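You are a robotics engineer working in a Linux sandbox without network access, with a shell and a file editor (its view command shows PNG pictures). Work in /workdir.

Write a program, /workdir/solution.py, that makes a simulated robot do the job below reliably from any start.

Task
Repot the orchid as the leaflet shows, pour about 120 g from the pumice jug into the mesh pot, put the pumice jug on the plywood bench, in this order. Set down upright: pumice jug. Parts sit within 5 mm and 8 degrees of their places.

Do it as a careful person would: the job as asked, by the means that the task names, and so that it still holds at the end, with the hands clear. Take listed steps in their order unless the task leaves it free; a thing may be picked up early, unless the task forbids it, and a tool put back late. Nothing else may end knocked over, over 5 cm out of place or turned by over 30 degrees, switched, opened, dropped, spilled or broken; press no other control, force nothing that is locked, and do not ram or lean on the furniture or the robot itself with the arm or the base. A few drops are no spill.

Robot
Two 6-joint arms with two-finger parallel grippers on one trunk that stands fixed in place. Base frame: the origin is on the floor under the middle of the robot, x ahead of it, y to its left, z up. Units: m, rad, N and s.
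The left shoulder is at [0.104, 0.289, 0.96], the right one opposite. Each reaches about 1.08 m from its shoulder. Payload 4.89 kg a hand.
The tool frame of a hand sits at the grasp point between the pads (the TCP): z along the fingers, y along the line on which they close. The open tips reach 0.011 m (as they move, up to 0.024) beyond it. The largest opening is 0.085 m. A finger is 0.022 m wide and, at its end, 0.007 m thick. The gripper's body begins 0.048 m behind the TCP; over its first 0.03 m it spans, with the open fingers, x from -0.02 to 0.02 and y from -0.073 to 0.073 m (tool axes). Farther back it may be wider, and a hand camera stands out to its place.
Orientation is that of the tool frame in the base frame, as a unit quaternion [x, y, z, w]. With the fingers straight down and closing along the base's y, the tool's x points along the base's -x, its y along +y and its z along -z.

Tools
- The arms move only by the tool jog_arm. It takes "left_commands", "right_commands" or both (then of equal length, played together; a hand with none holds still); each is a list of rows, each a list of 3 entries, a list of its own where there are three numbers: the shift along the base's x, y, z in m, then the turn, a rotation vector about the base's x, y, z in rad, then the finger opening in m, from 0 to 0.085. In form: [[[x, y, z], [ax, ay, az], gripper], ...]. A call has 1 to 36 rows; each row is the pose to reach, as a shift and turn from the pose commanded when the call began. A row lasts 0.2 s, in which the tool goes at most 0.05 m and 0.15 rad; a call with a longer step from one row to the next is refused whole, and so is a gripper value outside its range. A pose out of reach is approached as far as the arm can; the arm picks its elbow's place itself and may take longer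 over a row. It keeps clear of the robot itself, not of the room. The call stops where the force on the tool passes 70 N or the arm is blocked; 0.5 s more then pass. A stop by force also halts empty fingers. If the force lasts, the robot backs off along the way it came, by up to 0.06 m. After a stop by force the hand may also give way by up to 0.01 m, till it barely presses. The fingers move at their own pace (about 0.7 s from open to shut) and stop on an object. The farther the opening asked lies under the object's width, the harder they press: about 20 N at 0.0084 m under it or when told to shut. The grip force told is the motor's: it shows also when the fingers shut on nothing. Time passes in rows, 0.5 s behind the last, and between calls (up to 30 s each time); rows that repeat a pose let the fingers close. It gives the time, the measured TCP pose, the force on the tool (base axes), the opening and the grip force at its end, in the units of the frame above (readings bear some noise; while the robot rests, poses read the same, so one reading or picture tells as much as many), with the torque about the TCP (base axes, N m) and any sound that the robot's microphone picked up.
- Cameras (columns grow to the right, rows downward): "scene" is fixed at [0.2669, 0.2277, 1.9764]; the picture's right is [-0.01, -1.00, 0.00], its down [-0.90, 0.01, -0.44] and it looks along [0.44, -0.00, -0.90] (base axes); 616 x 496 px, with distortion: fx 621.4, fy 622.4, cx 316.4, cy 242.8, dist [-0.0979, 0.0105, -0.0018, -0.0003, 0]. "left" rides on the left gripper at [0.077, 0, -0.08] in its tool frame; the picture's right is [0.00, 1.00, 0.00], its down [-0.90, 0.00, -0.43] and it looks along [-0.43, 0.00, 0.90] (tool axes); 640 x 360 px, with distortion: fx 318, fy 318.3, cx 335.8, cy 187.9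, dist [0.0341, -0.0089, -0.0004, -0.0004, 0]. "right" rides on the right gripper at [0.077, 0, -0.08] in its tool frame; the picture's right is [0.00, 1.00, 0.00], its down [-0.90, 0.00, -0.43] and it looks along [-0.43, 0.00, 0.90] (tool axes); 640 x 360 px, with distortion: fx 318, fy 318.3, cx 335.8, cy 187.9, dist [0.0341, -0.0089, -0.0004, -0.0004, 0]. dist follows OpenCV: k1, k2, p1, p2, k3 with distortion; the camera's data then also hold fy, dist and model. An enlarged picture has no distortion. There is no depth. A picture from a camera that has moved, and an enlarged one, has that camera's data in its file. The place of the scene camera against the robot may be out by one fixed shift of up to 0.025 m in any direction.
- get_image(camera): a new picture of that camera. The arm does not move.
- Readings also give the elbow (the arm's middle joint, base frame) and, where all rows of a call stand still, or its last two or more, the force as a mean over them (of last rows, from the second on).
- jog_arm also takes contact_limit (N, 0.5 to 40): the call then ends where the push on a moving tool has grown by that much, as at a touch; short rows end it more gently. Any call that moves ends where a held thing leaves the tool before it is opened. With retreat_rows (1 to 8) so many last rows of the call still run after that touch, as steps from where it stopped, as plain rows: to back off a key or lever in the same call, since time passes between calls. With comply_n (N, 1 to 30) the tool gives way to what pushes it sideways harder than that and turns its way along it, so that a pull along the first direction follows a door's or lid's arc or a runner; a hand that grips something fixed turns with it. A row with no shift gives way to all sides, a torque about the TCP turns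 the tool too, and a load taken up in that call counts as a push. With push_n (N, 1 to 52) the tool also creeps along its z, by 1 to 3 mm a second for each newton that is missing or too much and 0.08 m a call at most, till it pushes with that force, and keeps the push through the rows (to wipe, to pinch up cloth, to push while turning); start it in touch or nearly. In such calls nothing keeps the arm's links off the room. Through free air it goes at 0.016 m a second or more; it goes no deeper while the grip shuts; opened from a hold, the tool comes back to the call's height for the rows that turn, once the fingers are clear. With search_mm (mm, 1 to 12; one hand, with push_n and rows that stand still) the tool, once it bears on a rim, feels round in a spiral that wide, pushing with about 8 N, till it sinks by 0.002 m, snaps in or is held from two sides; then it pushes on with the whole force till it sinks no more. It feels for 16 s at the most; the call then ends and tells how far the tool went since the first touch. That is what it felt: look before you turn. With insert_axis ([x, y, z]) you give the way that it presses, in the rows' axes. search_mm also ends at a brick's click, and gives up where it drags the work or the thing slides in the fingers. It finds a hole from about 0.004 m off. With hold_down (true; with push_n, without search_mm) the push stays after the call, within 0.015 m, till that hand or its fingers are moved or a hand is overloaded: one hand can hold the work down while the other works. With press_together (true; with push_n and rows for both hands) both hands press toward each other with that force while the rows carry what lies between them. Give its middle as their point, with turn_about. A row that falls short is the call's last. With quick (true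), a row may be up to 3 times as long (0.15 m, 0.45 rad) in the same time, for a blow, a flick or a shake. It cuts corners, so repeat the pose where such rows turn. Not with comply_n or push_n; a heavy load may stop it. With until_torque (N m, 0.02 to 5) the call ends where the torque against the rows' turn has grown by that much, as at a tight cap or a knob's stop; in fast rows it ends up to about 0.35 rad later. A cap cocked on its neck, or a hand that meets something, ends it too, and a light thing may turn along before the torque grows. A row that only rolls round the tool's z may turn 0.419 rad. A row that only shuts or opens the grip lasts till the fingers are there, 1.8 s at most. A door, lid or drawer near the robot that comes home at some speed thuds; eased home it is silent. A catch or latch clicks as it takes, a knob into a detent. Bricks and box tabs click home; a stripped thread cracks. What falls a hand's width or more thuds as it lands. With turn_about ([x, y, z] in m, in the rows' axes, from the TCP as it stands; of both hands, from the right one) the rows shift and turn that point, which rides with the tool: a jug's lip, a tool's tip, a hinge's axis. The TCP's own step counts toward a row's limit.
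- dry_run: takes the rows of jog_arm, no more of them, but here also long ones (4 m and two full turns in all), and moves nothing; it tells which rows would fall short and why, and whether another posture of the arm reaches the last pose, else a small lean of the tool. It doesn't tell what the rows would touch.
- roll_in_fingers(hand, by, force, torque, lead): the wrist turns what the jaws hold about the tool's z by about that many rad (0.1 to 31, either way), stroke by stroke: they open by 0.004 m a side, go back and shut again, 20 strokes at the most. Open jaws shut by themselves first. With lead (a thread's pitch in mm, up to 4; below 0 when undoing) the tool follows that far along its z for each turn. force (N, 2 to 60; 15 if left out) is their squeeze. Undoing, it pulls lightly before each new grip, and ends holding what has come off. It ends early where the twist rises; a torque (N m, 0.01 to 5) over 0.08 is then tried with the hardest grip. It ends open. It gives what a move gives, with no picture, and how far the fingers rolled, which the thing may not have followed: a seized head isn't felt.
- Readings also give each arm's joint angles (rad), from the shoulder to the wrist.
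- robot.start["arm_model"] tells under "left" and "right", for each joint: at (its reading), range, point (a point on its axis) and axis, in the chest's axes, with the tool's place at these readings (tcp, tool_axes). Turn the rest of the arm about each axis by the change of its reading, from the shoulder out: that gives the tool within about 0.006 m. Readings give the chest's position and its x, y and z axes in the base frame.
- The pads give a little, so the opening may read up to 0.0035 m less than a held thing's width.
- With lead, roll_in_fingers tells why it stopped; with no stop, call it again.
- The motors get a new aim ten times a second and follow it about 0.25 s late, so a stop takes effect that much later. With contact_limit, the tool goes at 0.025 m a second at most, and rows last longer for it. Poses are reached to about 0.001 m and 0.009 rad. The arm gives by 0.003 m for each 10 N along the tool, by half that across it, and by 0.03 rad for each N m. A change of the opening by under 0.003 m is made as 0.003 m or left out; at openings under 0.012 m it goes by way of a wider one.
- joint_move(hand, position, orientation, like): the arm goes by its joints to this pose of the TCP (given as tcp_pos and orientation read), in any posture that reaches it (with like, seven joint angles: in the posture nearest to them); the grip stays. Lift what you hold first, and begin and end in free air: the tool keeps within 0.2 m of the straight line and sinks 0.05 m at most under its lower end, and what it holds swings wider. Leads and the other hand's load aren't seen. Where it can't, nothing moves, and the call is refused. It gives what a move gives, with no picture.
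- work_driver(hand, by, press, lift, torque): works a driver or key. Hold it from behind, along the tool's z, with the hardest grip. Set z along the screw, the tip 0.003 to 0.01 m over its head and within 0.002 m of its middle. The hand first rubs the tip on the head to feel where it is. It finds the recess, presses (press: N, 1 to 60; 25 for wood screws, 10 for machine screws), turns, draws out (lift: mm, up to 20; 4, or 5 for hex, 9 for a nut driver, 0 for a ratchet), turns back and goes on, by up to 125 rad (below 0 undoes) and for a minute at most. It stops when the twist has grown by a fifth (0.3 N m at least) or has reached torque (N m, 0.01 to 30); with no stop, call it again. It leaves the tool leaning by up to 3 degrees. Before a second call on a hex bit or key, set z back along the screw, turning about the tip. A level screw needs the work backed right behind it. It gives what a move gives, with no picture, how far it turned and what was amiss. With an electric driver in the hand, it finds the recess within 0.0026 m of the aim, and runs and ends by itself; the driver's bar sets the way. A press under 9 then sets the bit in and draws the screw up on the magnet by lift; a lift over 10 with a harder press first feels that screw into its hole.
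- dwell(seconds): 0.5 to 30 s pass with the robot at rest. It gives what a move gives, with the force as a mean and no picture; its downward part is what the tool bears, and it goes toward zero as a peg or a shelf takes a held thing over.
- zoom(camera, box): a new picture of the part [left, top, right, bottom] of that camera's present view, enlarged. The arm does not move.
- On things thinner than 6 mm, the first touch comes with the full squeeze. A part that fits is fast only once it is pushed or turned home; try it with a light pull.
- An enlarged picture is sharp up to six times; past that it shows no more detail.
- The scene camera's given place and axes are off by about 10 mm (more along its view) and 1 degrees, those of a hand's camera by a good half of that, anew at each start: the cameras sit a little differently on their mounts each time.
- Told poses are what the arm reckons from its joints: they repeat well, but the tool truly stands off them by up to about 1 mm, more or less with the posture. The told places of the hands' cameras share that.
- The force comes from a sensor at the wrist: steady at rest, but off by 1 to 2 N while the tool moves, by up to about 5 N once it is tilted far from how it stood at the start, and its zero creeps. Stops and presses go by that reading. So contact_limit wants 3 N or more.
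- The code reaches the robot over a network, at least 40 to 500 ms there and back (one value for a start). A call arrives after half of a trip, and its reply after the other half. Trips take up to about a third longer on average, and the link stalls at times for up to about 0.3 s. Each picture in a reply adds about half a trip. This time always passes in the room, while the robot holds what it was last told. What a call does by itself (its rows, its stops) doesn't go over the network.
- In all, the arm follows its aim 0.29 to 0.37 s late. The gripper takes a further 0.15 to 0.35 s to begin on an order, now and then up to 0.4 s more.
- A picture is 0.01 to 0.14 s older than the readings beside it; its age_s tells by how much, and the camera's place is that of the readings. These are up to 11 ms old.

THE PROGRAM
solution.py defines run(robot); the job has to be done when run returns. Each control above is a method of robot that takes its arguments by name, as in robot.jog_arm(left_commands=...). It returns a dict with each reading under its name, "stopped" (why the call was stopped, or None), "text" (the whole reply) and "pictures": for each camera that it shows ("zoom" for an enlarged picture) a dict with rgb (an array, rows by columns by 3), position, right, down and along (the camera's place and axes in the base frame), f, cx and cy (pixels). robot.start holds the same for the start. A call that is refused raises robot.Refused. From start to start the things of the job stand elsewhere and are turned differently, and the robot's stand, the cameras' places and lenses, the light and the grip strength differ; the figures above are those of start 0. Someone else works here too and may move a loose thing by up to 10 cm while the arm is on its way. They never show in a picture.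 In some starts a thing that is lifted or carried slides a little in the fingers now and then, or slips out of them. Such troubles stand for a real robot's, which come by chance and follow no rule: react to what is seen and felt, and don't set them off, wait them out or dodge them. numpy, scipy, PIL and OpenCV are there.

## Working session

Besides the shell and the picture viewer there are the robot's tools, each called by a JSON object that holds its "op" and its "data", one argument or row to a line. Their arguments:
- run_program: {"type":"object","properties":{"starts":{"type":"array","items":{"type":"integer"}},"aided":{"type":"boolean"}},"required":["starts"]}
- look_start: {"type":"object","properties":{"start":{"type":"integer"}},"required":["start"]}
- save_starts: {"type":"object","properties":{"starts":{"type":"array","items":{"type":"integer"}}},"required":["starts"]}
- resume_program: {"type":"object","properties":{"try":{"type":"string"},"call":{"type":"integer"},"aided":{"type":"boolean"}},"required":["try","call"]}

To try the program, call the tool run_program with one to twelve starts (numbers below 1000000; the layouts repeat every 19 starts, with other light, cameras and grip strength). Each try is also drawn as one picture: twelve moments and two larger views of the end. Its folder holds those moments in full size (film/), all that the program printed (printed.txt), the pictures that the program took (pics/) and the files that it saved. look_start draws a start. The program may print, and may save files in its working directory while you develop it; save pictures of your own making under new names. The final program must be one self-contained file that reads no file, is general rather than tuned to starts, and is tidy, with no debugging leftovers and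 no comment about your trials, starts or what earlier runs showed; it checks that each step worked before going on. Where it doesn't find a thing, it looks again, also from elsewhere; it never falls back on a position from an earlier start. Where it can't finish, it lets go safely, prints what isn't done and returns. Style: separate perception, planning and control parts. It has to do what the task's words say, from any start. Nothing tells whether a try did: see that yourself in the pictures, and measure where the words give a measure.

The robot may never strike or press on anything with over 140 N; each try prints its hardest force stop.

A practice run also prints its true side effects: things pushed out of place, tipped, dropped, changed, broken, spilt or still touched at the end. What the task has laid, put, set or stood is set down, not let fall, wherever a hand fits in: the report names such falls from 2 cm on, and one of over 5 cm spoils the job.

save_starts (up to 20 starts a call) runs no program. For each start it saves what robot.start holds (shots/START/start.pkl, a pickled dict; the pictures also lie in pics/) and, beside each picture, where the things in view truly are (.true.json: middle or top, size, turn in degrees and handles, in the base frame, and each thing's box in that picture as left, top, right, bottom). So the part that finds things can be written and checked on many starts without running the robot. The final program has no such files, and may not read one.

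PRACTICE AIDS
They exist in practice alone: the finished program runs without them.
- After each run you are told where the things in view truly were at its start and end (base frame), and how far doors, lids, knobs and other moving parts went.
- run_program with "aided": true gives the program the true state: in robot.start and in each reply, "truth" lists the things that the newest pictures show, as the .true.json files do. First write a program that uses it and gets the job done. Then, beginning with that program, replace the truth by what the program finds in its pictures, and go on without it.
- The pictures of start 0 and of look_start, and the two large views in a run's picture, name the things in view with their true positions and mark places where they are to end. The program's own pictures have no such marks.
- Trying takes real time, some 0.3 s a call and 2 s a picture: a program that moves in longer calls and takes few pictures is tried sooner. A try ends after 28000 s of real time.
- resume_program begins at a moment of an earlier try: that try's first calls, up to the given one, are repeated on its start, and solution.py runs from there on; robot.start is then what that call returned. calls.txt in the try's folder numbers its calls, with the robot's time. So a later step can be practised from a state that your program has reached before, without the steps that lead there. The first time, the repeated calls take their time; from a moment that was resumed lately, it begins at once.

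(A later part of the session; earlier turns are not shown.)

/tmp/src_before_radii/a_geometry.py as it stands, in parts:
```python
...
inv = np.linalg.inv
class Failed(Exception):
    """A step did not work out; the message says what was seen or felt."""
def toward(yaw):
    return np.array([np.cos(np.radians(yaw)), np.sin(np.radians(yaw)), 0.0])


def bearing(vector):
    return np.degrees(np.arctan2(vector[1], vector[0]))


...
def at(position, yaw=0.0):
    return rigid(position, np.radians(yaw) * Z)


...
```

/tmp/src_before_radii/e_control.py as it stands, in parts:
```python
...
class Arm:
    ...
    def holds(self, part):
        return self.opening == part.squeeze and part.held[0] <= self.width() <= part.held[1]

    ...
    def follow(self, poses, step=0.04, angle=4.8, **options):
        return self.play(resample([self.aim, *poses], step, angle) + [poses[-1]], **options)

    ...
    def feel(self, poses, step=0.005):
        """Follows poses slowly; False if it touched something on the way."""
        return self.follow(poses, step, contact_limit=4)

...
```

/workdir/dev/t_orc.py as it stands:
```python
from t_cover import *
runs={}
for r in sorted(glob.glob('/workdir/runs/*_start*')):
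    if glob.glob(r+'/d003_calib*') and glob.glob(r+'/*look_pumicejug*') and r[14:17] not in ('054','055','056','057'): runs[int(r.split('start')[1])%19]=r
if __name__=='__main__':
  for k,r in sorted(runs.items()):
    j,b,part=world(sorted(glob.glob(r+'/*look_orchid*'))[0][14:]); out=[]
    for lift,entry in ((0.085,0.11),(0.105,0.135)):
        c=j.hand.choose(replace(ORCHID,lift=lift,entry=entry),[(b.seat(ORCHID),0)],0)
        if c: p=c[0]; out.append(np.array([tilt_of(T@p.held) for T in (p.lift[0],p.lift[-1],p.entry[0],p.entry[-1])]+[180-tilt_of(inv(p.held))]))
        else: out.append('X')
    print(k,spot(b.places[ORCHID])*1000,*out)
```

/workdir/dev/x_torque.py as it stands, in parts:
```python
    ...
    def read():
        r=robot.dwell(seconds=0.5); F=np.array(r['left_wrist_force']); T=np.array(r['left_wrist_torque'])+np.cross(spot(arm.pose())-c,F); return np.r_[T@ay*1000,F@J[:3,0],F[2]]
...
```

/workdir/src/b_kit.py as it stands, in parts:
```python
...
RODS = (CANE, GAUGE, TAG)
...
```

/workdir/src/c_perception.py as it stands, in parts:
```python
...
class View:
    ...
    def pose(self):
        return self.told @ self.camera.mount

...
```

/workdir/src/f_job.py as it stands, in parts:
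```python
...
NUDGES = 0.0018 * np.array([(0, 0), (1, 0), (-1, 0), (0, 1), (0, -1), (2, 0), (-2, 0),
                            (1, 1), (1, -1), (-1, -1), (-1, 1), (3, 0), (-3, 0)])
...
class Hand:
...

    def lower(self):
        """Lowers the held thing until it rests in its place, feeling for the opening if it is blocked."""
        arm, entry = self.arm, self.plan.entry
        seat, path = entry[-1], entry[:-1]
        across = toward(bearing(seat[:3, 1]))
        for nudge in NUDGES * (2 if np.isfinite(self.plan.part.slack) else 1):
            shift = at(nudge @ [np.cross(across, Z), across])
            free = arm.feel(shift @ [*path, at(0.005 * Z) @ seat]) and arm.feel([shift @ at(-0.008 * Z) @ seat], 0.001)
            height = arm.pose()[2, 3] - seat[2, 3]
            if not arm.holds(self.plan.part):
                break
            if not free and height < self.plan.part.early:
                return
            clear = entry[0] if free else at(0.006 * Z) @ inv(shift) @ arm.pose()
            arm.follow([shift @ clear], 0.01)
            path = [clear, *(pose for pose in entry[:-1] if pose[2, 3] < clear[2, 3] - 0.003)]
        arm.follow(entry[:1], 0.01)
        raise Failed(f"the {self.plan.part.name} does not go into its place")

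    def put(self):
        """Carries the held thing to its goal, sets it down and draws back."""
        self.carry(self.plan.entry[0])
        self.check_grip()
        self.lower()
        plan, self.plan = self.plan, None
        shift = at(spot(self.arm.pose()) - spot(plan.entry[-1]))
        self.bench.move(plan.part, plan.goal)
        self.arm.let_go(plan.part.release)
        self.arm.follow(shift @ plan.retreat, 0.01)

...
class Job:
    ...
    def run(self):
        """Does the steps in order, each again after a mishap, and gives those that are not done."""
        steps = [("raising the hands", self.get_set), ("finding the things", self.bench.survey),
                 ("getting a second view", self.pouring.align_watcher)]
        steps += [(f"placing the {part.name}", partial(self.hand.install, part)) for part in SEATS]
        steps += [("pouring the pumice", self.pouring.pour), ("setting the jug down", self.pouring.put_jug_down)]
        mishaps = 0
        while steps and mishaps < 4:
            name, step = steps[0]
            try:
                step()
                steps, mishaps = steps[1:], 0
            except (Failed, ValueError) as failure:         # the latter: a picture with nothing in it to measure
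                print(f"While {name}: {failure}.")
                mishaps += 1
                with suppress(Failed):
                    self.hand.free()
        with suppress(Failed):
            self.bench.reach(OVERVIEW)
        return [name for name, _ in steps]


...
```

```bash
cd /workdir; cat src/d_planning.py
```

```text
# ======================================================================================
# Planning
# ======================================================================================

FAR = 0.03
TRUNK = 0.195
SHOULDERS = np.array([0.175, 0.545, 0.925])
ARM_RADII = np.repeat([0.05, 0.059, 0.044], [7, 3, 7])      # the wrist, the forearm's thick end, and its tube
ROOMY = 0.008         # the outlines kept for tall things stand off the things by about this much
OVERHANG = 0.07       # how far the arm may reach beyond the bench's side
STEEPEST, ROCK = 98, 40
SHAKING = np.array([30, 60, 60, 30, 0, -33, -33, 0])
ROCKING = ROCK * np.interp(range(23), (0, 5, 6, 16, 17, 22), (0, 1, 1, -1, -1, 0))


@lru_cache(maxsize=None)
def hand_spheres(opening):
    """Rows of (x, y, z, radius) in the tool frame that cover the gripper and its camera."""
    half = opening / 2
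    tip = finger_tip(opening)
    swing = 0.8 * (1 - opening / 0.085) - 0.12
    knuckle = (0.0306 + 0.0317 * np.cos(swing), -0.0835 + 0.0317 * np.sin(swing))
    joint = (half + 0.0255, tip - 0.051)
    bars = (((half + 0.0035, tip - 0.0035), (half + 0.0035, tip - 0.0035), 0.0075, 0.0035),
            ((half + 0.0035, tip - 0.0035), (half + 0.0035, tip - 0.0035), 0.0, 0.0035),
            ((half + 0.0055, tip - 0.012), (half + 0.0065, tip - 0.036), 0.005, 0.0055),
            ((half + 0.015, tip - 0.046), joint, 0.007, 0.007),
            (joint, knuckle, 0.007, 0.007),
            ((half + 0.0075, tip - 0.0445), (0.0132, -0.0775), 0.013, 0.0065))
    rows = {(x, side * y, z, radius) for start, end, offset, radius in bars
            for y, z in line(start, end, 0.013) for x in (offset, -offset) for side in (1, -1)}
    body = [(0, y, -0.068, 0.02) for y in (-0.015, 0.015)]
    body += [(0, 0, -z, 0.041) for z in np.arange(0.1, 0.22, 0.025)]
    body += [(0.083, 0, -0.092, 0.021), (0.052, 0, -0.1, 0.016), (-0.044, 0, -0.095, 0.021)]
    return np.array(sorted(rows) + body)


class Kinematics:
    """Closed-form postures of one arm, elbow up; the right arm mirrors the left."""

    def __init__(self, start, side):
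        model = start["arm_model"][side]
        point, axis = np.array(model["point"]), np.array(model["axis"])
        self.base = np.array(start["chest position"]) + point[0]
        self.mirror = np.array([1, 1 if side == "left" else -1, 1])
        self.limits = np.delete(np.array(model["range"]), 2, axis=0)
        across = axis[1]
        self.upper, self.lower = (norm(np.cross(point[b] - point[a], across))
                                  for a, b in ((1, 3), (3, 4)))
        self.offset = abs((point[5] - point[0]) @ across)
        self.wrist = abs((point[6] - point[4]) @ axis[5])
        self.hand = abs((np.array(model["tcp"]) - point[5]) @ axis[6])

    def solve(self, poses):
        """Joint angles, spare reach (negative: none) and spheres on the arm, for each pose."""
        tool_x, tool_z = poses[..., :3, 0] * self.mirror, poses[..., :3, 2] * self.mirror
        centre = (spot(poses) - self.base) * self.mirror - self.hand * tool_z
        aside = np.clip(self.offset / norm(centre[..., :2], axis=-1), 0, 1)
        swing = np.arctan2(centre[..., 1], centre[..., 0]) + np.arcsin(aside)
        out = np.stack([np.cos(swing), np.sin(swing), 0 * swing], -1)
        across = np.cross(Z, out)
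        dot = lambda a, b: np.sum(a * b, -1)
        pitch = np.arctan2(dot(tool_z, out), -tool_z[..., 2])
        link = out * np.cos(pitch)[..., None] + Z * np.sin(pitch)[..., None]
        wrist = centre - self.wrist * link + self.offset * across
        span = norm(wrist, axis=-1)
        bend = np.arccos(np.clip((span ** 2 - self.upper ** 2 - self.lower ** 2)
                                 / (2 * self.upper * self.lower), -1, 1))
        raised = np.arctan2(dot(wrist, out), wrist[..., 2]) - np.arctan2(
            self.lower * np.sin(bend), self.upper + self.lower * np.cos(bend))
        side = np.arcsin(np.clip(dot(tool_z, across), -1, 1))
        roll = np.arctan2(dot(np.cross(link, tool_x), tool_z), -dot(link, tool_x))
        joints = np.stack([-swing, raised, bend, raised + bend + pitch, np.pi / 2 + side, roll], -1)
        slack = np.minimum(joints - self.limits[:, 0], self.limits[:, 1] - joints).min(-1)
        spare = np.min([self.upper + self.lower - 0.004 - span, (slack - 0.05) / 5,
                        (1.15 - abs(side)) / 5, (raised + 0.5) / 5], axis=0)
        elbow = self.upper * (out * np.sin(raised)[..., None] + Z * np.cos(raised)[..., None])
        balls = [centre + way * tool_z for way in (0.045, 0, -0.045)]
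        balls += [centre - way * link for way in (0.05, 0.112)] + [wrist - way * across for way in (0.12, 0.07)]
        balls += [wrist + share * (elbow - wrist) for share in (-0.028, 0.06, 0.15, *np.linspace(0.3, 1, 7))]
        return joints, spare, np.stack(balls, -2) * self.mirror + self.base


class Space:
    """What stands in the way: surface points, the bench top and the robot's own body."""

    def __init__(self, arm, bench, clouds, give=0.0):
        self.arm, self.bench, self.give = arm, bench, give      # the latter: how far things may be brushed
        self.tree = cKDTree(np.vstack(clouds))

    def from_things(self, points, radii=0.0):
        distance = self.tree.query(points, distance_upper_bound=FAR + np.max(radii))[0]
        return (distance - radii + self.give).min(-1, initial=FAR)

    def from_furniture(self, points, radii):
        below = np.maximum(points[..., 2] - self.bench[2], 0)
        before = np.maximum(self.bench[0] - points[..., 0], 0)
        beside = self.bench[1] + OVERHANG - points[..., 1]
        return (np.minimum(np.hypot(below, before), beside) - radii).min(-1, initial=FAR)

    def gaps(self, points, radii):
        return np.minimum(self.from_things(points, radii), self.from_furniture(points, radii))

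    def clearances(self, poses, opening):
        """Least distances of the hand and of the arm from everything else, for each pose."""
        hand = hand_spheres(opening)
        points, arm = apply(poses, hand[:, :3]), self.arm.solve(poses)[2]
        itself = norm(points[..., -10:, None, :] - arm[..., None, 7:13, :], axis=-1).min((-1, -2)) - 0.095
        body = np.minimum(norm(arm[..., :2], axis=-1) - TRUNK, norm(np.maximum(abs(arm) - SHOULDERS, 0), axis=-1))
        return np.array([self.gaps(points, hand[:, 3]),
                         np.min([self.from_things(arm, ARM_RADII - ROOMY), self.from_furniture(arm, ARM_RADII),
                                 itself, (body - ARM_RADII)[..., :12].min(-1)], axis=0)])

    def clearance(self, poses, opening, load=None):
        gap = self.clearances(poses, opening).min(0)
        return gap if load is None else np.minimum(gap, self.gaps(apply(poses, load), 0.004))

    def strain(self, paths):
        """Cost of reaching along each path: infinite where the arm cannot follow it."""
        joints, spare, _ = self.arm.solve(paths)
        jump = abs(np.diff(joints, axis=-2)).max((-1, -2), initial=0)
        least = spare.min(-1)
        return np.where((least < 0) | (jump > 1), np.inf, np.maximum(0, 1 - least / 0.03) ** 2)

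    def price(self, paths, opening, least=0.001):
        """Cost of short ways close to things: their strain, and more the tighter they are."""
        cost = self.strain(paths)
        able = np.isfinite(cost)
        if able.any():
            gap = self.clearances(paths[able], opening).min(-1)
            cost[able] += np.where(gap < least, np.inf, 4 * np.maximum(0, 1 - gap / 0.015) ** 2).sum(0)
        return cost

    def attitude(self, pose):
        """A tool orientation as its swing from straight down and its yaw, unwound as the wrist is."""
        axis = np.cross(-Z, pose[:3, 2])
        swing = axis / max(norm(axis), 1e-9) * np.arccos(np.clip(-pose[2, 2], -1, 1))
        facing = bearing(spot(pose) - self.arm.base)
        middle = facing + np.degrees(self.arm.solve(pose)[0][5]) * self.arm.mirror[1]
        return np.r_[swing, middle + wrap(yaw_of(rigid(rotvec=-swing) @ pose @ DOWN) - middle)]

    def path(self, stops, attitudes, pivot):
        """Poses that take the pivot, a point in the tool frame, straight from stop to stop."""
        rows = np.c_[stops, attitudes]
        scale = np.array([0.015] * 3 + [0.08] * 3 + [4.5])
        rows = np.vstack([np.linspace(a, b, 1 + max(1, int(norm((b - a) / scale))), endpoint=False)
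                          for a, b in zip(rows, rows[1:])] + [rows[-1]])
        poses = np.tile(np.eye(4), (len(rows), 1, 1))
        poses[:, :3, :3] = (Rotation.from_rotvec(rows[:, 3:6]) * Rotation.from_rotvec(
            np.radians(rows[:, 6:]) * Z)).as_matrix() @ DOWN[:3, :3]
        poses[:, :3, 3] = rows[:, :3] - poses[:, :3, :3] @ pivot
        return poses

    def route(self, start, end, opening, part=None, held=np.eye(4)):
        """The cheapest of a family of paths that go up, across and down; None if all are blocked."""
        load, pivot = None, spot(held)
        a, b = apply(start, pivot), apply(end, pivot)
        if part is not None:
            load = load_points(part, held)
            room = self.gaps(apply(start, load)[:, None], 0.004)
            load = load if room.min() > 0 else load[room > 0.02]        # where it touches already, it may brush
        first, last = self.attitude(start), self.attitude(end)
        ends = self.clearance(np.array([start, end]), opening, load)
        aside = toward(bearing(b - a) + 90)
        options = [(norm(b - a), 0, np.array([a, a, (a + b) / 2, b, b]))]
        for rise, pull, bow, share in product((0, 0.03, 0.06, 0.1, 0.15, 0.2, 0.27), (0, 0.05, 0.12, 0.22),
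                                              (0, 0.06, -0.06, 0.13, -0.13), (0, 0.4)):
            top = max(a[2], b[2]) + rise
            up, over = [np.r_[p[:2], top] - pull * toward(bearing(p - self.arm.base)) for p in (a, b)]
            stops = np.array([a, up, (up + over) / 2 + bow * aside, over, b])
            length = norm(np.diff(stops, axis=0), axis=1).sum()
            options.append((length + 0.1 * share + abs(bow), share, stops))
        best, cheapest = None, np.inf
        for length, share, stops in sorted(options, key=lambda option: option[0]):
            if length >= cheapest:
                break
            poses = self.path(stops, [first + (last - first) * part
                                      for part in (0, share, 0.5, 1 - share, 1)], pivot)
            if not np.isfinite(self.strain(poses[3:])):
                continue
            away = [norm(spot(poses) + poses[:, :3, :3] @ pivot - stop, axis=1) for stop in (a, b)]
            wish = np.min([np.full(len(poses), FAR)] + [gap + way / 2 for gap, way in zip(ends, away)], 0)
            gap = self.clearance(poses, opening, load)
            cost = length + 40 * np.maximum(0, wish - gap).max()
            if (gap > np.minimum(wish - 0.002, 0.008)).all() and cost < cheapest:
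                best, cheapest = poses, cost
        return best


def viewpoints(space, blockers, camera, target, distance, heading, slant, spin=0, used=()):
    """Tool poses that aim the hand's camera at target, the nearest to the wish first.

    The camera looks toward heading, slant away from straight down, and is rolled by spin.
    It keeps out of line with the camera places already used, so that the views add to each other."""
    overhead = turn(Z, -90) @ DOWN
    changes = np.array(list(product((0, 20, -20, 45, -45, 80, -80, 110, -110), (0, 10, -10, 20, 30),
                                    (0, 40, -40, 90, -90), (0, 0.05))))
    eyes = np.array([at(target, heading + swing) @ turn(Y, -slant - tip)
                     @ at((distance + back) * Z, spin + roll) @ overhead
                     for swing, tip, roll, back in changes])
    tools = eyes @ inv(camera)
    sight = target + (spot(eyes) - target)[:, None] * np.linspace(0.1, 1, 19)[:, None]
    cost = (abs(changes) @ [1 / 40, 1 / 15, 1 / 90, 8] + space.price(tools[:, None], 0.085, 0.02)
            + 6 * (1 - blockers.from_things(sight) / FAR))
    for eye in used:
        cost += 12 * np.maximum(0, np.cos(2 * np.radians(heading + changes[:, 0] - bearing(target - eye))))
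    return [tools[k] for k in np.argsort(cost)[:8] if np.isfinite(cost[k])]


@dataclass
class Transfer:
    """Tool poses for moving a thing: in to the grip, up, down into its place, and away."""
    part: Part
    held: np.ndarray      # the thing in the tool frame
    goal: np.ndarray
    approach: np.ndarray
    lift: np.ndarray
    entry: np.ndarray
    retreat: np.ndarray

    def undone(self):
        """The transfer that takes the thing back to where it stood."""
        return replace(self, goal=self.lift[0] @ self.held, entry=self.lift[::-1], retreat=self.approach[::-1])

    def regripped(self, held):
        """The transfer for a thing that sits in the hand otherwise than planned."""
        change = self.held @ inv(held)
        return Transfer(self.part, held, self.goal, *(
            path @ change for path in (self.approach, self.lift, self.entry, self.retreat)))


def leaning(poses, moves, axis, angles):
    """Paths on which poses move straight by a vector, while they lean about their own origin."""
    shares = np.linspace(0, 1, 7)
    paths = np.array([turn(axis, angle) for angle in np.interp(shares, (0, 1), angles)])
    paths = paths @ poses[..., None, :, :]
    paths[..., :3, 3] = spot(poses)[..., None, :] + moves[..., None, :] * shares[:, None]
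    return paths


def plan_end(space, part, pose, height, opening):
    """For each turn and grasp of a thing at pose: the cost, the hand's way out, and its way up."""
    turns = np.array([turn(Z, angle) for angle in range(0, 360, part.period)])
    tools = turns[:, None] @ np.array([grasp.tool for grasp in part.grasps])
    backs = np.array([grasp.back for grasp in part.grasps]) @ (pose @ turns)[:, :3, :3].transpose(0, 2, 1)
    axis = toward(bearing(space.arm.base - spot(pose)) + 90)
    itself = Space(space.arm, space.bench, [apply(pose, part.surface)])
    best = np.full(tools.shape[:2], np.inf)
    outs, ups = np.zeros((2, *best.shape, 7, 4, 4))
    for lean in part.leans:
        up = leaning(pose, height * Z, axis, lean) @ tools[:, :, None]
        out = leaning(up[:, :, 0], backs, axis, (0, lean[1] - lean[0]))
        cost = space.price(out, opening) + space.price(up, part.held[1]) + sum(lean) / 8
        able = np.isfinite(cost)
        if able.any():
            cost[able] += np.where(itself.clearance(out[able], opening).min(-1) < -0.004, np.inf, 0)
        better = cost < best
        best[better], outs[better], ups[better] = cost[better], out[better], up[better]
    return best, outs, ups


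def plan_transfers(space, part, pose, goals):
    """Yields ways to move a thing to one of the (pose, cost) goals, the cheapest first."""
    taking, approaches, lifts = plan_end(space, part, pose, part.lift, part.opening)
    taking += [grasp.cost for grasp in part.grasps]
    able = np.flatnonzero(np.isfinite(taking).any(0))
    taken, found = replace(part, grasps=[part.grasps[k] for k in able]), []
    for goal, extra in goals if len(able) else ():
        placing, retreats, entries = plan_end(space, taken, goal, part.entry, part.release)
        for first, (last, column) in product(range(len(taking)), np.argwhere(np.isfinite(placing))):
            k, spin = able[column], (last - first) * part.period
            swing = abs(wrap(yaw_of(goal) + spin - yaw_of(pose)))
            found.append((taking[first, k] + placing[last, column] + extra + swing / 300, first, k,
                          goal @ turn(Z, spin), entries[last, column], retreats[last, column]))
    offered = Counter()
    for cost, first, k, goal, up, out in sorted(found, key=lambda row: row[0]):
        offered[k] += 1
        if np.isfinite(cost) and offered[k] <= 3:
            yield Transfer(part, inv(turn(Z, first * part.period) @ part.grasps[k].tool), goal,
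                           approaches[first, k][::-1], lifts[first, k], up[::-1], out)


def load_points(part, held):
    """A sparse cover of a held thing, in the tool frame."""
    _, first = np.unique(np.round(part.surface / 0.012), axis=0, return_index=True)
    return apply(held, part.surface[first])


def free_places(space, part, cover):
    """Places with room all round on the bench in front of the cover pot, each with a cost for tightness."""
    places = np.array([[space.bench[0] + x, cover[1, 3] + y, space.bench[2]]
                       for x in (0.09, 0.115, 0.14, 0.18, 0.22) for y in np.arange(-0.32, 0.05, 0.03)])
    room = space.tree.query(places + 0.02 * Z)[0] - np.percentile(norm(part.surface[:, :2], axis=1), 75)
    return [(place, 40 * max(0, 0.05 - gap)) for place, gap in zip(places, room) if gap > 0.03]


def bench_goals(space, part, seat, yaws):
    """Goals for standing a thing on the bench, where it is within easy reach."""
    near = np.array([space.bench[0] + 0.15, seat[1, 3] - 0.1, space.bench[2]])
    places = sorted(free_places(space, part, seat), key=lambda pair: pair[1] + 3 * norm(pair[0] - near))
    return [(at(place - part.surface[:, 2].min() * Z, yaw), cost) for place, cost in places[:3]
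            for yaw in (yaws if part.period == 360 else yaws[:1])]


def detours(space, part, pose, seat):
    """Goals on the way for a thing that cannot be taken to its seat in one go."""
    if part == MESH:
        yield [(seat @ turn(Z, angle), abs(angle) / 100) for angle in (30, -30, 60, -60, 100, -100)]
    if part not in RODS:
        yield bench_goals(space, part, seat, yaw_of(pose) + np.array([0, 50, -50]))


def lying_goals(space, part, pose, seat):
    """Goals for laying a fallen thing down in the open, with its top toward the arm."""
    middle, low = apply(pose, part.height / 2 * Z), apply(pose, part.surface)[:, 2].min()
    goals = []
    for (place, cost), aside in product(free_places(space, part, seat), (0, 60, -60)):
        swing = bearing(space.arm.base - place) + aside - bearing(pose[:3, 2])
        goal = at(place + (middle[2] - low) * Z, swing) @ at(-middle) @ pose
        room = space.from_things(apply(goal, part.surface))
        if room > 0.02 and apply(goal, part.surface)[:, 0].min() > space.bench[0] and norm(place - middle) > 0.05:
            goals.append((goal, cost + abs(aside) / 100))
    return sorted(goals, key=lambda pair: pair[1])[:4]


def rescues(space, part, pose, seat, home):
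    """Handlings and goals for a fallen thing: upright on the bench or in its hole, or else to a roomier place."""
    if part in RODS:
        upright = [(at(apply(home, 0.015 * Z) - 0.015 * Z, yaw_of(home)), 0)]
    else:
        upright = bench_goals(space, part, seat, range(0, 360, 45))
    for goals in (upright, [(seat, 0)], lying_goals(space, part, pose, seat)):
        yield from product((part, *PICKED_UP.get(part, ())), [goals])


def tipped(pot, tilt, roll):
    """The jug tipped over the gap in front of the orchid, and rolled about its own axis."""
    lip = spot(pot) + [-0.046, -0.004, MESH_HEIGHT + np.interp(tilt, (45, 65, 85), (0.045, 0.028, 0.012))]
    return at(lip) @ turn(Y, tilt) @ at([-JUG_RIM, 0, -JUG_HEIGHT]) @ turn(Z, roll)


def pouring_roll(space, pot, tool):
    """The cost of a whole pour with the tool at that place on the jug, and the best mean roll for it."""
    rolls = np.arange(150, 211, 10)
    stages = [(45, 0), (60, 0), (80, 0), (80, ROCK), (STEEPEST, ROCK), (STEEPEST, 0), (STEEPEST, -ROCK), (80, -ROCK)]
    jugs = np.array([[tipped(pot, tilt, roll + rock) for tilt, rock in stages] for roll in rolls])
    return min(zip(space.price(jugs @ tool, 0.012) + abs(rolls - 180) / 20, rolls))


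def pouring_jug(space, pot):
    """The jug with those grasps of its handle with which the arm can go through a pour."""
    grasps = [replace(grasp, cost=pouring_roll(space, pot, grasp.tool)[0]) for grasp in JUG_BY_HANDLE.grasps]
    if all(np.isinf(grasp.cost) for grasp in grasps):
        raise Failed("there is no room to pour")
    return replace(JUG_BY_HANDLE, grasps=[grasp for grasp in grasps if np.isfinite(grasp.cost)])


def taking_cost(space, part, pose):
    return np.min(plan_end(space, part, pose, part.lift, part.opening)[0] + [grasp.cost for grasp in part.grasps])


def jug_stations(space, jug, cover):
    """Poses of the jug in which its handle can be taken for pouring, the best first."""
    stations = []
    for (place, cost), aside in product(free_places(space, jug, cover), (-40, -20, 0, 20, 40)):
        station = at(place, bearing(space.arm.base - place) + aside)
        stations.append((station, cost + abs(aside) / 80 + taking_cost(space, jug, station)))
    return sorted((station for station in stations if np.isfinite(station[1])), key=lambda pair: pair[1])[:8]


def pouring_tilts(level, missing):
    """The tilts for a round of pouring: a full jug is eased in, and the last grams come a few at a time."""
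    most = np.interp(level, (0.07, 0.084), (9.4, 7))
    count = round(np.interp(missing, (5, 12, 22, 34, 60, 120), (1, 1.5, 2.5, 3.5, 6, most)))
    tilt = np.interp(level - missing / 2 / GRAMS_A_METRE, (0.012, 0.03), (96.5, 93))
    return np.minimum(tilt, np.interp(level, (0.045, 0.07), (93, 87), left=tilt) + 2 * np.arange(count))


def levelled(space, plan, held):
    """The transfer for a jug that has swung in the hand: it comes down as nearly upright as there is room for."""
    middle = at(apply(held, JUG_HEIGHT / 2 * Z))
    for share in (0, 1 / 3, 2 / 3, 1):
        way = plan.regripped(middle @ rigid(rotvec=share * rotvec(held, plan.held)) @ inv(middle) @ held)
        if np.isfinite(space.price(np.array([way.entry, way.retreat]), plan.part.release)).all():
            break
    return replace(way, held=held)


def swayed(jug, angle):
    """The jug leant to one side, about the grip on its handle."""
    return jug @ at(HANDLE_CORNER) @ turn(X, angle) @ at(-HANDLE_CORNER)


def shaking(space, station, held):
    """Poses that shake the jug level and end upright; they are over its place, as low as there is room for."""
    for rise in (0.03, 0.05, 0.08, 0.12, 0.2):
        jugs = np.array([[swayed(at([0, shift, rise]) @ station @ turn(Z, change), side * angle) for angle in SHAKING]
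                         for shift, change, side in product((0, 0.03, 0.06), (0, -15, 15, -30), (1, -1))])
        tools = jugs @ inv(held)
        room = space.clearance(tools, 0.012, load_points(JUG, held)).min(-1) * np.isfinite(space.strain(tools))
        if room.max() > 0.012:
            return jugs[np.minimum(room, 0.018).argmax()]
    raise Failed("there is no room to look into the jug")
```

```bash
cd /workdir/dev; cat t_all.py; (time python3 t_all.py) 2>&1 | tail -40
```

```text
from t_orc import *
from t_moved import jugstep
sel=[int(a) for a in sys.argv[1:]] or sorted(runs)
for k in sel:
    r=runs[k]; out=[]; t0=time.time()
    for name in ('riser','meshpot','aircone','orchid','cane','gauge','nametag'):
        j,b,part=world(sorted(glob.glob(r+'/*look_'+name+'*'))[0][14:]); o=''
        for n in range(3):
            plan,give=step(j,b,part)
            if plan is None: o+='X'; break
            b.places[part]=plan.goal; o+=('s' if b.misfit(part)<0.5 else 'v')+('*' if give else '')
            if b.misfit(part)<0.5: break
        out.append(o)
    j,b,part=world(sorted(glob.glob(r+'/*look_pumicejug*'))[0][14:])
    try:
        o=jugstep(j,b); sp=b.space(JUG); jug=pouring_jug(sp,b.places[MESH])
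        held=j.c.held; S=shaking(sp,b.places[JUG],held); cost,roll=pouring_roll(sp,b.places[MESH],inv(held))
        way=sp.route(S[-1]@inv(held),tipped(b.places[MESH],45,roll)@inv(held),0.012,JUG,held)
        o+=f" grasps {len(jug.grasps)} tilt {tilt_of(inv(held)):.0f} cost {cost:.2f} roll {roll} st {(spot(b.places[JUG])[:2]*1000).round()} show {((spot(S[-1])-spot(b.places[JUG]))*1000).round()} sw {np.sign(rotvec(S[-1],S[0])@S[-1][:3,0])} route {way is not None and round(apply(way@held,JUG.surface)[...,2].min(-1).max()-0.74,3)}"
    except Exception as e: o='FAIL '+repr(e)
    print(k,(spot(b.places[COVER])[:2]*1000).round(),*out,'|',o,round(time.time()-t0),flush=True)
0 [880. 260.] s vs s s s s s | moved ok grasps 5 tilt 85 cost 0.36 roll 180 st [702. -60.] show [ 0.  0. 30.] sw 1.0 route 0.108 13
1 [780. 261.] s s s s s s s | moved ok grasps 8 tilt 95 cost 0.51 roll 190 st [631. -59.] show [ 0.  0. 30.] sw 1.0 route 0.105 13
2 [779. 161.] s s s s s s s | moved ok grasps 8 tilt 95 cost 0.82 roll 170 st [631. -69.] show [ 0.  0. 30.] sw 1.0 route 0.108 12
3 [730. 162.] s s vs s s s s | moved ok grasps 8 tilt 100 cost 1.12 roll 190 st [558. -98.] show [ 0.  0. 30.] sw -1.0 route 0.104 21
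4 [729. 261.] s s s s s s s | moved ok grasps 8 tilt 105 cost 1.20 roll 160 st [688.  91.] show [ 0.  0. 50.] sw 1.0 route 0.12 14
5 [781. 161.] s s s s s s s | moved ok grasps 7 tilt 95 cost 0.90 roll 170 st [631. -99.] show [ 0.  0. 30.] sw 1.0 route 0.108 13
6 [880. 163.] s s s s s s s | moved ok grasps 3 tilt 80 cost 0.23 roll 180 st [ 702. -157.] show [ 0.  0. 30.] sw 1.0 route 0.107 12
7 [681. 161.] s s s s s s s | moved ok grasps 8 tilt 105 cost 1.73 roll 200 st [ 510. -129.] show [ 0. 30. 30.] sw -1.0 route 0.102 14
8 [680. 211.] s s s s s s s | moved ok grasps 8 tilt 105 cost 1.90 roll 200 st [ 510. -109.] show [ 0. 60. 30.] sw -1.0 route 0.12 18
9 [680. 161.] s s s s s s s | moved ok grasps 8 tilt 105 cost 1.70 roll 200 st [ 510. -129.] show [ 0. 30. 30.] sw -1.0 route 0.101 15
10 [780. 211.] s s s s s s s* | moved ok grasps 7 tilt 95 cost 0.71 roll 190 st [ 606. -109.] show [ 0.  0. 30.] sw -1.0 route 0.104 13
11 [781. 163.] s s s s s s s | moved ok grasps 8 tilt 95 cost 0.92 roll 190 st [631. -97.] show [ 0.  0. 30.] sw 1.0 route 0.106 14
12 [879. 160.] s s s s s s s | moved ok grasps 3 tilt 80 cost 0.26 roll 180 st [ 702. -160.] show [ 0.  0. 30.] sw 1.0 route 0.106 8
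13 [780. 161.] s s s s s s s | moved ok grasps 7 tilt 95 cost 1.03 roll 170 st [631. -99.] show [ 0.  0. 30.] sw 1.0 route 0.108 13
14 [829. 211.] s s s s s s s | moved ok grasps 6 tilt 90 cost 0.53 roll 190 st [ 654. -109.] show [ 0.  0. 30.] sw 1.0 route 0.106 11
15 [830. 261.] s s s s s s s | moved ok grasps 7 tilt 95 cost 0.54 roll 190 st [654. -59.] show [ 0.  0. 30.] sw 1.0 route 0.106 16
16 [731. 162.] s s s s s s s | moved ok grasps 8 tilt 100 cost 1.18 roll 190 st [558. -98.] show [ 0.  0. 30.] sw -1.0 route 0.104 14
17 [731. 161.] s s s s s s s | moved ok grasps 8 tilt 100 cost 1.16 roll 190 st [558. -99.] show [ 0.  0. 30.] sw -1.0 route 0.104 13
18 [880. 161.] s s s s s s s | moved ok grasps 3 tilt 80 cost 0.27 roll 180 st [ 702. -159.] show [ 0.  0. 30.] sw 1.0 route 0.107 9

real	4m16.639s
user	4m10.466s
sys	0m0.481s
```

```bash
cd /workdir; grep -n -i "slot" src/c_perception.py; ls -d runs/* 2>/dev/null | tail -5; ls; cat dev/sum.sh; cat dev/trace.py
```

```text
20:def slot_edges(across, along):
22:    return chain(*apply(TAG_SLOT @ at(MESH_HEIGHT * Z), corners[[0, 1, 2, 3, 0]]))
53:                         slot_edges(0.0045, 0.0135), slot_edges(0.0025, 0.011)]
runs/078_start275
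runs/079_start274
runs/080_start274
runs/081_start274
runs/082_start274
build.sh
dev
mont.py
pics
runs
shots
solution.py
src
start0
#!/bin/bash
for d in /workdir/runs/$1_start*; do echo "== $(basename $d)"; grep -h "LEANT\|COVER MOVED\|PRESS\|GIVE\|WEDGED\|MISHAP\|MISSED\|NOT THERE\|False\|LOOSE\|search fallen\|feels \([3-9]\|[1-9][0-9]\) " $d/log.txt | sed 's/ | w/ w/; s/  */ /g' | cut -c1-125 | head -${2:-10}; grep -h "TIP\|POURED" $d/log.txt | awk '{printf "%s ", $2=="TIP"? "T"$3 : $3}'; echo; done

import pickle as _pk, time as _tm, traceback as _tb
np.set_printoptions(precision=1,suppress=True,linewidth=200)
_S={'n':0,'job':None}
def log(*a):
    j=_S['job']
    with open('log.txt','a') as f: print(f"{j.arm.reading['time']:5.0f}" if j else '',*a,file=f)
def _pack(views):
    return [dict(png=cv2.imencode('.png',np.uint8(np.round(np.exp(v.light)-8)))[1],told=v.told,focal=v.focal,centre=v.centre,lens=v.lens,fingers=v.fingers) for v in views]
def _save(kind,name,views,**more):
    _S['n']+=1; j=_S['job']
    _pk.dump(dict(kind=kind,name=name,views=_pack(views),places={p.name:P for p,P in j.bench.places.items()},tool=j.arm.pose(),width=j.arm.width(),mount=j.arm.camera.mount,wood=j.arm.camera.wood,edges=j.bench.edges,**more),open(f"d{_S['n']:03d}_{kind}_{name.replace(' ','')}.pkl",'wb'))
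def _fmt(P): return f"[{P[0,3]*1000:.1f} {P[1,3]*1000:.1f} {P[2,3]*1000:.1f}] yaw {yaw_of(P):.1f} tilt {tilt_of(P):.1f}"
def _hook(owner,name,after):
    old=owner[name] if isinstance(owner,dict) else getattr(owner,name)
    def new(*a,**k):
        r=old(*a,**k); after(r,*a,**k); return r
    owner.__setitem__(name,new) if isinstance(owner,dict) else setattr(owner,name,new)
_G=globals(); _V=[]; _F=[]
_hook(Job,'__init__',lambda r,j,rb:_S.update(job=j))
_hook(Arm,'picture',lambda r,*a:_V.append(r))
_hook(_G,'fit',lambda r,*a:_F.append(r))
_hook(_G,'find',lambda r,*a:(_F.clear(),_F.append(r)))
def _ff(r,p,views,places):
    _F.clear(); _F.append(r)
    if len(places)>500: log('search fallen',p.name,_fmt(r[0]),f'su {r[1]:.2f}'); _V.clear(); _save('scan',p.name,views,true=dict(_T),spots=places)
_hook(_G,'find_fallen',_ff)
def _flush(kind,name,**m): _save(kind,name,_V,**m); _V.clear()
_hook(Bench,'overview',lambda r,b,*a:_flush('further' if a else 'survey','all'))
_hook(Bench,'search',lambda r,b,p,*a:log('search',p.name,_fmt(b.places[p]),f'su {_F[0][1]:.2f}'))
def _sv(r,b):
    _flush('calib','all',clutter=b.clutter); m=b.arm.camera.mount; log('mount',spot(m)*1000,np.degrees(rotvec(np.eye(4),m))*10,'edges',b.edges*1000,'cover',_fmt(b.places[COVER]))
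_hook(Bench,'survey',_sv)
def _ms(r,b,p,**k):
    e=inv(b.seat(p))@b.places[p] if p in SEATS and b.in_pot(p) else None
    log('look' if r else 'MISSED',p.name,_fmt(b.places[p]),'su',*[f'{s:.2f}' for _,s in _F[:4]],*(('SEAT',spot(e)*1000,round(wrap(yaw_of(e),p.period),1),round(b.misfit(p),2),b.misfit(p)<p.aim) if e is not None else ())); _flush('look',p.name,true=dict(_T))
_hook(Bench,'measure',_ms)
def _st(r,b,p):
    if not r or _F[-1][1]<0.55: log('near' if r else 'NOT THERE',p.name,_fmt(_F[-1][0]),f'{_F[-1][1]:.2f}')
    _flush('near',p.name)
_hook(Bench,'still_there',_st)
def _hp(r,p,v,tool,held):
    log('  held',p.name,tool[:3,:3]@(spot(r[0])-spot(held))*1000,f'ang {np.degrees(norm(rotvec(r[0],held))):.1f} su {r[1]:.2f}'); _flush('carried',p.name,held=held)
_hook(_G,'held_pose',_hp)
_hook(Hand,'take',lambda r,h,p,o:log('  took',p.name,'w',h.arm.width(),'F',h.arm.reading['left_finger_force'],'tool',_fmt(h.arm.pose())))
_hook(Arm,'let_go',lambda r,a,o:(a.opening!=o or abs(a.width()-o)>0.001) and log('WEDGED?',o,a.width(),a.opening))
_feel=Arm.feel; _N=[]
_hook(Arm,'feel',lambda r,a,*x:_N.append(r))
_lw=Hand.lower
def _lower(h):
    _N.clear()
    try: _lw(h)
    finally: log('  lowered',h.plan.part.name,'feels',len(_N),(spot(h.arm.pose())-spot(h.plan.entry[-1]))*1000,f'tilt {tilt_of(h.arm.pose()@h.plan.held):.0f}')
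Hand.lower=_lower
def _al(r,p):
    m=p.watcher.camera.mount; log('align',spot(m)*1000,np.degrees(rotvec(np.eye(4),m))*10,*[f'{s:.2f}' for _,s in _F[-6:]]); _flush('align','cover')
_hook(Pouring,'align_watcher',_al)
_L=[None]
def _wj(r,p):
    sl=(apply(p.held,HANDLE_CORNER)-apply(p.taken.held,HANDLE_CORNER))*1000; sw=np.degrees(rotvec(p.taken.held,p.held))[1]; P=p.arm.pose()@p.held; t=_T.get('pumice jug')
    now=np.r_[sl,sw]
    if _L[0] is None or abs(now-_L[0]).max()>3.5 or _F[-1][1]<0.4 or not p.firm:
        log('   jug slid',sl[::2],'swing',round(sw,1),f'su {_F[-1][1]:.2f} tilt {tilt_of(P):.1f}','' if p.firm else 'LOOSE',*(('err',(apply(P,np.array([0.019,0,0.0625]))-t['centre'])*1000,round(tilt_of(P)-t['tilt'],1)) if t else ()))
    _L[0]=now; _flush('side','jug',held=p.held,true=t)
_hook(Pouring,'watch_jug',_wj)
_hook(Pouring,'tip',lambda r,p,t:log('TIP',len(t),np.array(t)[[0,-1]]))
_hook(Pouring,'read_level',lambda r,p:log('POURED',round(p.poured(),1),'level',_S['level'] and round(_S['level']*1000,1)))
_pl=pumice_level
def pumice_level(views,jugs):
    _save('level','jug',views,jugs=jugs); _V.clear(); r=_pl(views,jugs); _S['level']=r; return r
_fh=Hand.free
def _free(j):
    import sys; log('MISHAP',sys.exc_info()[1],'| w',j.arm.width(),_fmt(j.arm.pose()),j.arm.reading['stopped']); _fh(j)
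Hand.free=_free

_T={}
_NAMES={RISER:'pot riser',MESH:'mesh pot',CONE:'air cone',ORCHID:'potbound orchid',CANE:'green cane',GAUGE:'water level gauge',TAG:'yellow name tag',JUG:'pumice jug',COVER:'glazed cover pot'}
def _true(part):
    t=_T.get(_NAMES[part])
    if t is None: return None
    c=np.array(t['centre']); c[2]=t['foot_top_z'][0]; y=t['yaw']
    if part==JUG: c=c-0.019*toward(y)
    if part==ORCHID: c=c+0.0043*toward(y)-0.004*Z
    if part in (MESH,COVER): y+=90
    if part==TAG: y-=90
    return at(c,y)
class _Spy:
    def __init__(s,r): s._r=r
    def __getattr__(s,n):
        f=getattr(s._r,n)
        if n=='jog_arm':
            def h(**k):
                r=f(**k)
                for l in r['text'].split('\n'):
                    if 'leant' in l or (l.startswith('hardest') and l!=_S.get('hard')):
                        log('LEANT' if 'leant' in l else 'PRESS',l,np.array(r['left_tcp_pos'])*1000,np.array(r['left_joint angles']).round(2).tolist(),[x.name for x in _tb.extract_stack()[-8:-1]])
                        if l.startswith('hardest'): _S['hard']=l
                return r
            return h
        if n not in ('zoom','get_image'): return f
        def g(**k):
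            r=f(**k); _T.update({t['name']:t for t in r.get('truth') or []}); return r
        return g
def _tl(r,b,p,**k):
    P=_true(p)
    if P is not None and (b.fallen(p) or _T[_NAMES[p]]['tilt']>12):
        t=_T[_NAMES[p]]; log('    TRUE',p.name,'mid err',(apply(b.places[p],(p.surface.min(0)+p.surface.max(0))/2)-t['centre'])*1000,'tilt',t['tilt'],'at',(t['centre']-spot(b.places[COVER]))*1000)
    elif P is not None:
        M=b.places[p]; m=apply(M,0.1*Z)-0.1*Z if p==CANE else spot(M)
        log('    TRUE',p.name,'meas-true',(m-spot(P))*1000,round(wrap(yaw_of(M)-yaw_of(P),p.period),1),'tilt',_T[_NAMES[p]]['tilt'])
_hook(Bench,'measure',_tl)
_run=run
def run(robot):
    _T.update({t['name']:t for t in robot.start.get('truth') or []})
    _run(_Spy(robot))

_ch=Hand.choose
def _choose(h,thing,offers):
    gs=[]
    def o(space):
        gs.append(space.give); return offers(space)
    r=_ch(h,thing,o)
    if gs[-1]: log('GIVE',gs[-1],thing.name)
    return r
Hand.choose=_choose

_cc=Bench.check_cover
def _check_cover(b):
    k=b.places[COVER]; _cc(b)
    if b.places[COVER] is not k: log('COVER MOVED',(spot(b.places[COVER])-spot(k))*1000)
Bench.check_cover=_check_cover
```

```bash
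cd /workdir; grep -n -A22 "look gauge" runs/078_start274/log.txt | tail -42 | cut -c1-170; grep -h "lowered name tag" runs/07[0-8]_*/log.txt | cut -c1-90 | awk '{print $6}' | sort | uniq -c; sed -n 1,75p src/c_perception.py
```

```text
104: 1272 look gauge [536.4 353.0 746.4] yaw 0.0 tilt 0.0 su 0.94
105- 1272 GIVE 0.01 gauge
106- 1295   took gauge w 0.0121 F 23.8 tool [521.7 353.5 884.0] yaw 180.0 tilt 155.0
107- 1309   lowered gauge feels 2 [-0.   0.5  0.2] tilt 0
108: 1325 look gauge [660.7 176.2 833.3] yaw -0.1 tilt 0.8 su 0.84 0.86 0.83 0.73 SEAT [0.6 0.9 0.3] -0.6 0.13 True
109- 1338 look name tag [536.7 303.4 745.4] yaw 178.7 tilt 0.7 su 0.97
110- 1338 GIVE 0.004 name tag
111- 1358   took name tag w 0.002 F 33.2 tool [537.5 282.3 880.4] yaw -91.4 tilt 145.1
112- 1371   lowered name tag feels 2 [ 0.1  0.7 49.9] tilt 0
113- 1371 MISHAP the name tag does not go into its place | w 0.0 [639.8 248.2 983.3] yaw -151.9 tilt 145.3 None
114- 1388 MISSED name tag [536.7 303.4 745.4] yaw 178.7 tilt 0.7 su 0.24 0.51 0.38
115- 1399 MISSED name tag [536.7 303.4 745.4] yaw 178.7 tilt 0.7 su 0.16 0.17 0.49
116- 1442 search name tag [650.8 314.9 747.1] yaw -169.3 tilt 2.7 su 0.37
117- 1463 MISSED name tag [650.8 314.9 747.1] yaw -169.3 tilt 2.7 su 0.38 0.60 0.48
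118- 1484 search fallen name tag [628.3 294.3 746.0] yaw 134.3 tilt 91.5 su 0.54
119- 1524 look name tag [628.9 293.5 741.9] yaw -91.4 tilt 89.3 su 0.87
120- 1572   took name tag w 0.0176 F 23.7 tool [693.8 340.1 811.4] yaw -144.2 tilt 154.7
121- 1587 MISHAP the arm did not get through (stopped in row 5 (left hand): the held thing left the tool; the commanded pose is now the measured one) | w 0.0103 [483.2 51
122- 1636 look name tag [656.7 267.6 834.2] yaw 32.6 tilt 121.0 su 0.97 SEAT [ 9.5 -3.8 -8.8] -85.9 17.44 False
123- 1658 NOT THERE name tag [656.2 269.8 835.0] yaw 32.7 tilt 121.0 0.32
124- 1683 MISSED name tag [656.7 267.6 834.2] yaw 32.6 tilt 121.0 su 0.34 SEAT [ 9.5 -3.8 -8.8] -85.9 17.44 False
125- 1703 look name tag [567.5 366.1 748.4] yaw 0.2 tilt 63.9 su 0.84
126- 1739 MISHAP the fingers met something on their way to the name tag | w 0.0185 [533.1 267.9 834.1] yaw -74.1 tilt 138.0 None
127- 1767 MISSED name tag [567.5 366.1 748.4] yaw 0.2 tilt 63.9 su 0.60
128- 1790 MISSED name tag [567.5 366.1 748.4] yaw 0.2 tilt 63.9 su 0.62
129- 1831 search name tag [421.1 308.5 746.6] yaw -62.8 tilt 0.3 su 0.82
130- 1852 MISSED name tag [421.1 308.5 746.6] yaw -62.8 tilt 0.3 su 0.12 0.15 0.32
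     24 2


# ======================================================================================
# Perception
# ======================================================================================

@dataclass(frozen=True)
class Looks:
    """What a thing shows in a picture, in the thing's frame."""
    marks: tuple                  # rows of a colour, whether it shows there (1 or -1), and points
    sides: tuple = ()             # further marks, which move when the thing is turned
    edges: np.ndarray = None      # sharp edges, as dashes
    shaft: tuple = ()             # a round body: radius and height at its lower and upper end
    wobble: float = 0.0           # how far it may lean where it stands
    hidden: float = -1.0          # height up to which it stands in a hole
    enough: float = 0.55          # support with which it counts as seen
    lettered: tuple = ()          # heights between which a rod bears print, which tells its top


def slot_edges(across, along):
    corners = np.array([(across, along, 0), (-across, along, 0), (-across, -along, 0), (across, -along, 0)])
    return chain(*apply(TAG_SLOT @ at(MESH_HEIGHT * Z), corners[[0, 1, 2, 3, 0]]))


def disc(radius, height):
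    return np.vstack([circle(radius, height, 10), circle(radius / 2, height, 5)])


def leaf_margins():
    """Both margins of the orchid's outer leaves, each given by its tip and three bends a side in mm."""
    leaves = np.array([
        (-94, 23, 254, -56, 23, 228, -36, 19, 194, -24, 11, 147, -69, 7, 241, -45, 0, 206, -22, 0, 135),
        (-73, -5, 187, -50, 5, 174, -38, 5, 160, -32, 5, 140, -59, -10, 179, -44, -11, 163, -29, -10, 129),
        (81, 7, 235, 59, 12, 209, 45, 14, 188, 29, 11, 146, 53, 3, 226, 33, -1, 197, 21, 0, 147),
        (73, -6, 186, 58, 2, 177, 44, 6, 162, 32, 7, 133, 51, -10, 177, 43, -7, 163, 34, -4, 134)]).reshape(4, 7, 3)
    curve = np.vander(np.linspace(0.1, 3, 14), 4) @ inv(np.vander(range(4)))
    return curve @ leaves[:, [[0, 1, 2, 3], [0, 4, 5, 6]]] / 1000


LOOKS = {
    COVER: Looks((("blue", 1, disc(0.064, 0.115)), ("blue", -1, circle(0.086, 0.115, 12))),
                 edges=ring(COVER_RIM, COVER_HEIGHT, 80)),
    RISER: Looks(
        (("grey", 1, np.vstack([circle(0.045, 0.02, 18), circle(0.003, 0.02, 6)])),
         ("wood", 1, np.vstack([circle(0.06, 0.02, 12), circle(0.03, 0.02, 13)]))),
        edges=np.vstack([ring(0.047, 0.02, 36), ring(0.043, 0.02, 36), ring(0.047, 0, 24)] + [
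            apply(turn(Z, spoke), chain((0.012, y, 0.02), (0.04, y, 0.02), step=0.007))
            for spoke in range(0, 360, 60) for y in (0.0015, -0.0015)])),
    MESH: Looks(
        (("dark", 1, disc(0.052, 0.105)), ("dark", -1, circle(0.078, 0.105, 14)),
         ("blue", -1, disc(0.05, 0.105))),
        edges=np.vstack([ring(MESH_RIM, 0.105, 44), ring(0.0604, 0.105, 28),
                         slot_edges(0.0045, 0.0135), slot_edges(0.0025, 0.011)]
                        + [ring(radius, 0.105, 12, spot(CANE_TUBE)) for radius in (0.0073, 0.0048)]
                        + [ring(radius, 0.105, 12, spot(GAUGE_TUBE)) for radius in (0.0098, 0.0075)])),
    CONE: Looks((("green", 1, np.vstack([disc(0.02, 0.004), line(0.01 * Z, 0.046 * Z, 0.007)])),
                 ("green", -1, circle(0.031, 0, 14))),
                edges=np.vstack([ring(0.024, 0.0045, 40), ring(0.005, 0.048, 16)])),
    ORCHID: Looks((("green", 1, line(0.085 * Z, 0.2 * Z, 0.01)),),
                  (("green", 1, leaf_margins().mean(1)[:, 2::2].reshape(-1, 3)),),
                  np.vstack([dashes(margin) for leaf in leaf_margins() for margin in leaf]), wobble=2),
    CANE: Looks((("green", 1, line(0.04 * Z, 0.197 * Z, 0.008)),
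                 ("green", -1, np.vstack([circle(0.018, z, 6) for z in (0.06, 0.12, 0.18)]))),
                edges=np.vstack([ring(0.0035, z, 10) for z in (0, 0.2)]), shaft=((0.0035, 0), (0.0035, 0.2)),
                wobble=2, hidden=0.035, enough=0.72),
    GAUGE: Looks(tuple((colour, -1, line(0.035 * Z, 0.075 * Z, 0.004)) for colour in ("wood", "yellow")),
                 edges=np.vstack([ring(0.006, z, 10) for z in (0, 0.066, 0.075, 0.084)]),
                 shaft=((0.006, 0), (0.006, 0.085)), wobble=1.5, hidden=0.03, enough=0.65),
    TAG: Looks((("yellow", 1, line(0.04 * Z, 0.087 * Z, 0.004)),),
               (("yellow", 1, np.vstack([line((0, y, 0.04), (0, y, 0.087), 0.008) for y in (-0.007, 0.007)])),),
               chain((0, -0.009, 0), (0, -0.009, 0.09), (0, 0.009, 0.09), (0, 0.009, 0), (0, -0.009, 0),
                     step=0.003), wobble=1.5, hidden=0.032, enough=0.68),
    JUG: Looks(
        (("grey", 1, np.vstack([disc(0.03, 0.03), disc(0.03, 0.06)])),
         ("grey", -1, np.vstack([circle(0.06, 0, 14), circle(0.055, 0.125, 14)]))),
```

```bash
cd /workdir/runs/078_start274; ls | head -20; awk '$0 ~ /13[5-7][0-9]\./' calls.txt | cut -c1-260 | head -30
```

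```text
calls.txt
d001_survey_all.pkl
d002_further_all.pkl
d003_calib_all.pkl
d004_align_cover.pkl
d005_look_coverpot.pkl
d006_look_riser.pkl
d007_near_riser.pkl
d008_carried_riser.pkl
d009_look_coverpot.pkl
d010_look_riser.pkl
d011_look_coverpot.pkl
d012_look_meshpot.pkl
d013_near_meshpot.pkl
d014_carried_meshpot.pkl
d015_look_meshpot.pkl
d016_look_aircone.pkl
d017_near_aircone.pkl
d018_carried_aircone.pkl
d019_look_aircone.pkl
400 1353.0 s jog_arm
401 1355.1 s jog_arm
402 1357.7 s jog_arm
403 1364.3 s jog_arm
404 1365.9 s jog_arm
405 1367.3 s jog_arm
406 1369.4 s jog_arm
407 1370.8 s jog_arm
408 1372.8 s jog_arm
409 1375.9 s jog_arm
410 1379.7 s jog_arm
```

```bash
cd /workdir; python3 - <<'E'
import re
p='src/f_job.py'; s=open(p).read()
old=s[s.index('    def lower(self):'):s.index('    def put(self):')]
new='''    def lower(self):
        """Lowers the held thing until it rests in its place, feeling for the opening if it is blocked."""
        arm, part, entry = self.arm, self.plan.part, self.plan.entry
        seat, path = entry[-1], entry[:-1]
        across = toward(bearing(seat[:3, 1]))
        step = 0.0015 if part in RODS else 0.005        # a rod that meets a rim is easily pushed out of the fingers
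        for nudge in NUDGES * (2 if np.isfinite(part.slack) else 1):
            shift = at(nudge @ [np.cross(across, Z), across])
            free = (arm.feel(shift @ [*path, at(0.005 * Z) @ seat], step)
                    and arm.feel([shift @ at(-0.008 * Z) @ seat], 0.001))
            height = arm.pose()[2, 3] - seat[2, 3]
            if not arm.holds(part):
                break
            if not free and height < part.early:
                return
            clear = entry[0] if free else at(0.006 * Z) @ inv(shift) @ arm.pose()
            arm.follow([shift @ clear], 0.01)
            path = [clear, *(pose for pose in entry[:-1] if pose[2, 3] < clear[2, 3] - 0.003)]
        arm.follow(entry[:1], 0.01)
        raise Failed(f"the {part.name} does not go into its place")

'''
s=s.replace(old,new)
s=s.replace('while steps and mishaps < 4:','while steps and mishaps < 6:')
open(p,'w').write(s)
E
grep -n "def resample" -A14 src/a_geometry.py; ./build.sh trace; awk 'length>120{print FILENAME": "FNR}' src/*.py
```

```text
90:def resample(poses, step, angle):
91-    """The path through the poses, without its first one, in pieces of at most step and angle."""
92-    out = []
93-    for start, end in zip(poses, poses[1:]):
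94-        move, swing = spot(end) - spot(start), rotvec(start, end)
95-        count = max(1, int(np.ceil(max(norm(move) / step, np.degrees(norm(swing)) / angle))))
96-        for part in np.arange(1, count + 1) / count:
97-            pose = rigid(rotvec=swing * part) @ start
98-            pose[:3, 3] = spot(start) + move * part
99-            out.append(pose)
100-    return out
101-
102-
103-def line(start, end, step):
104-    start, end = np.array(start, float), np.array(end, float)
```

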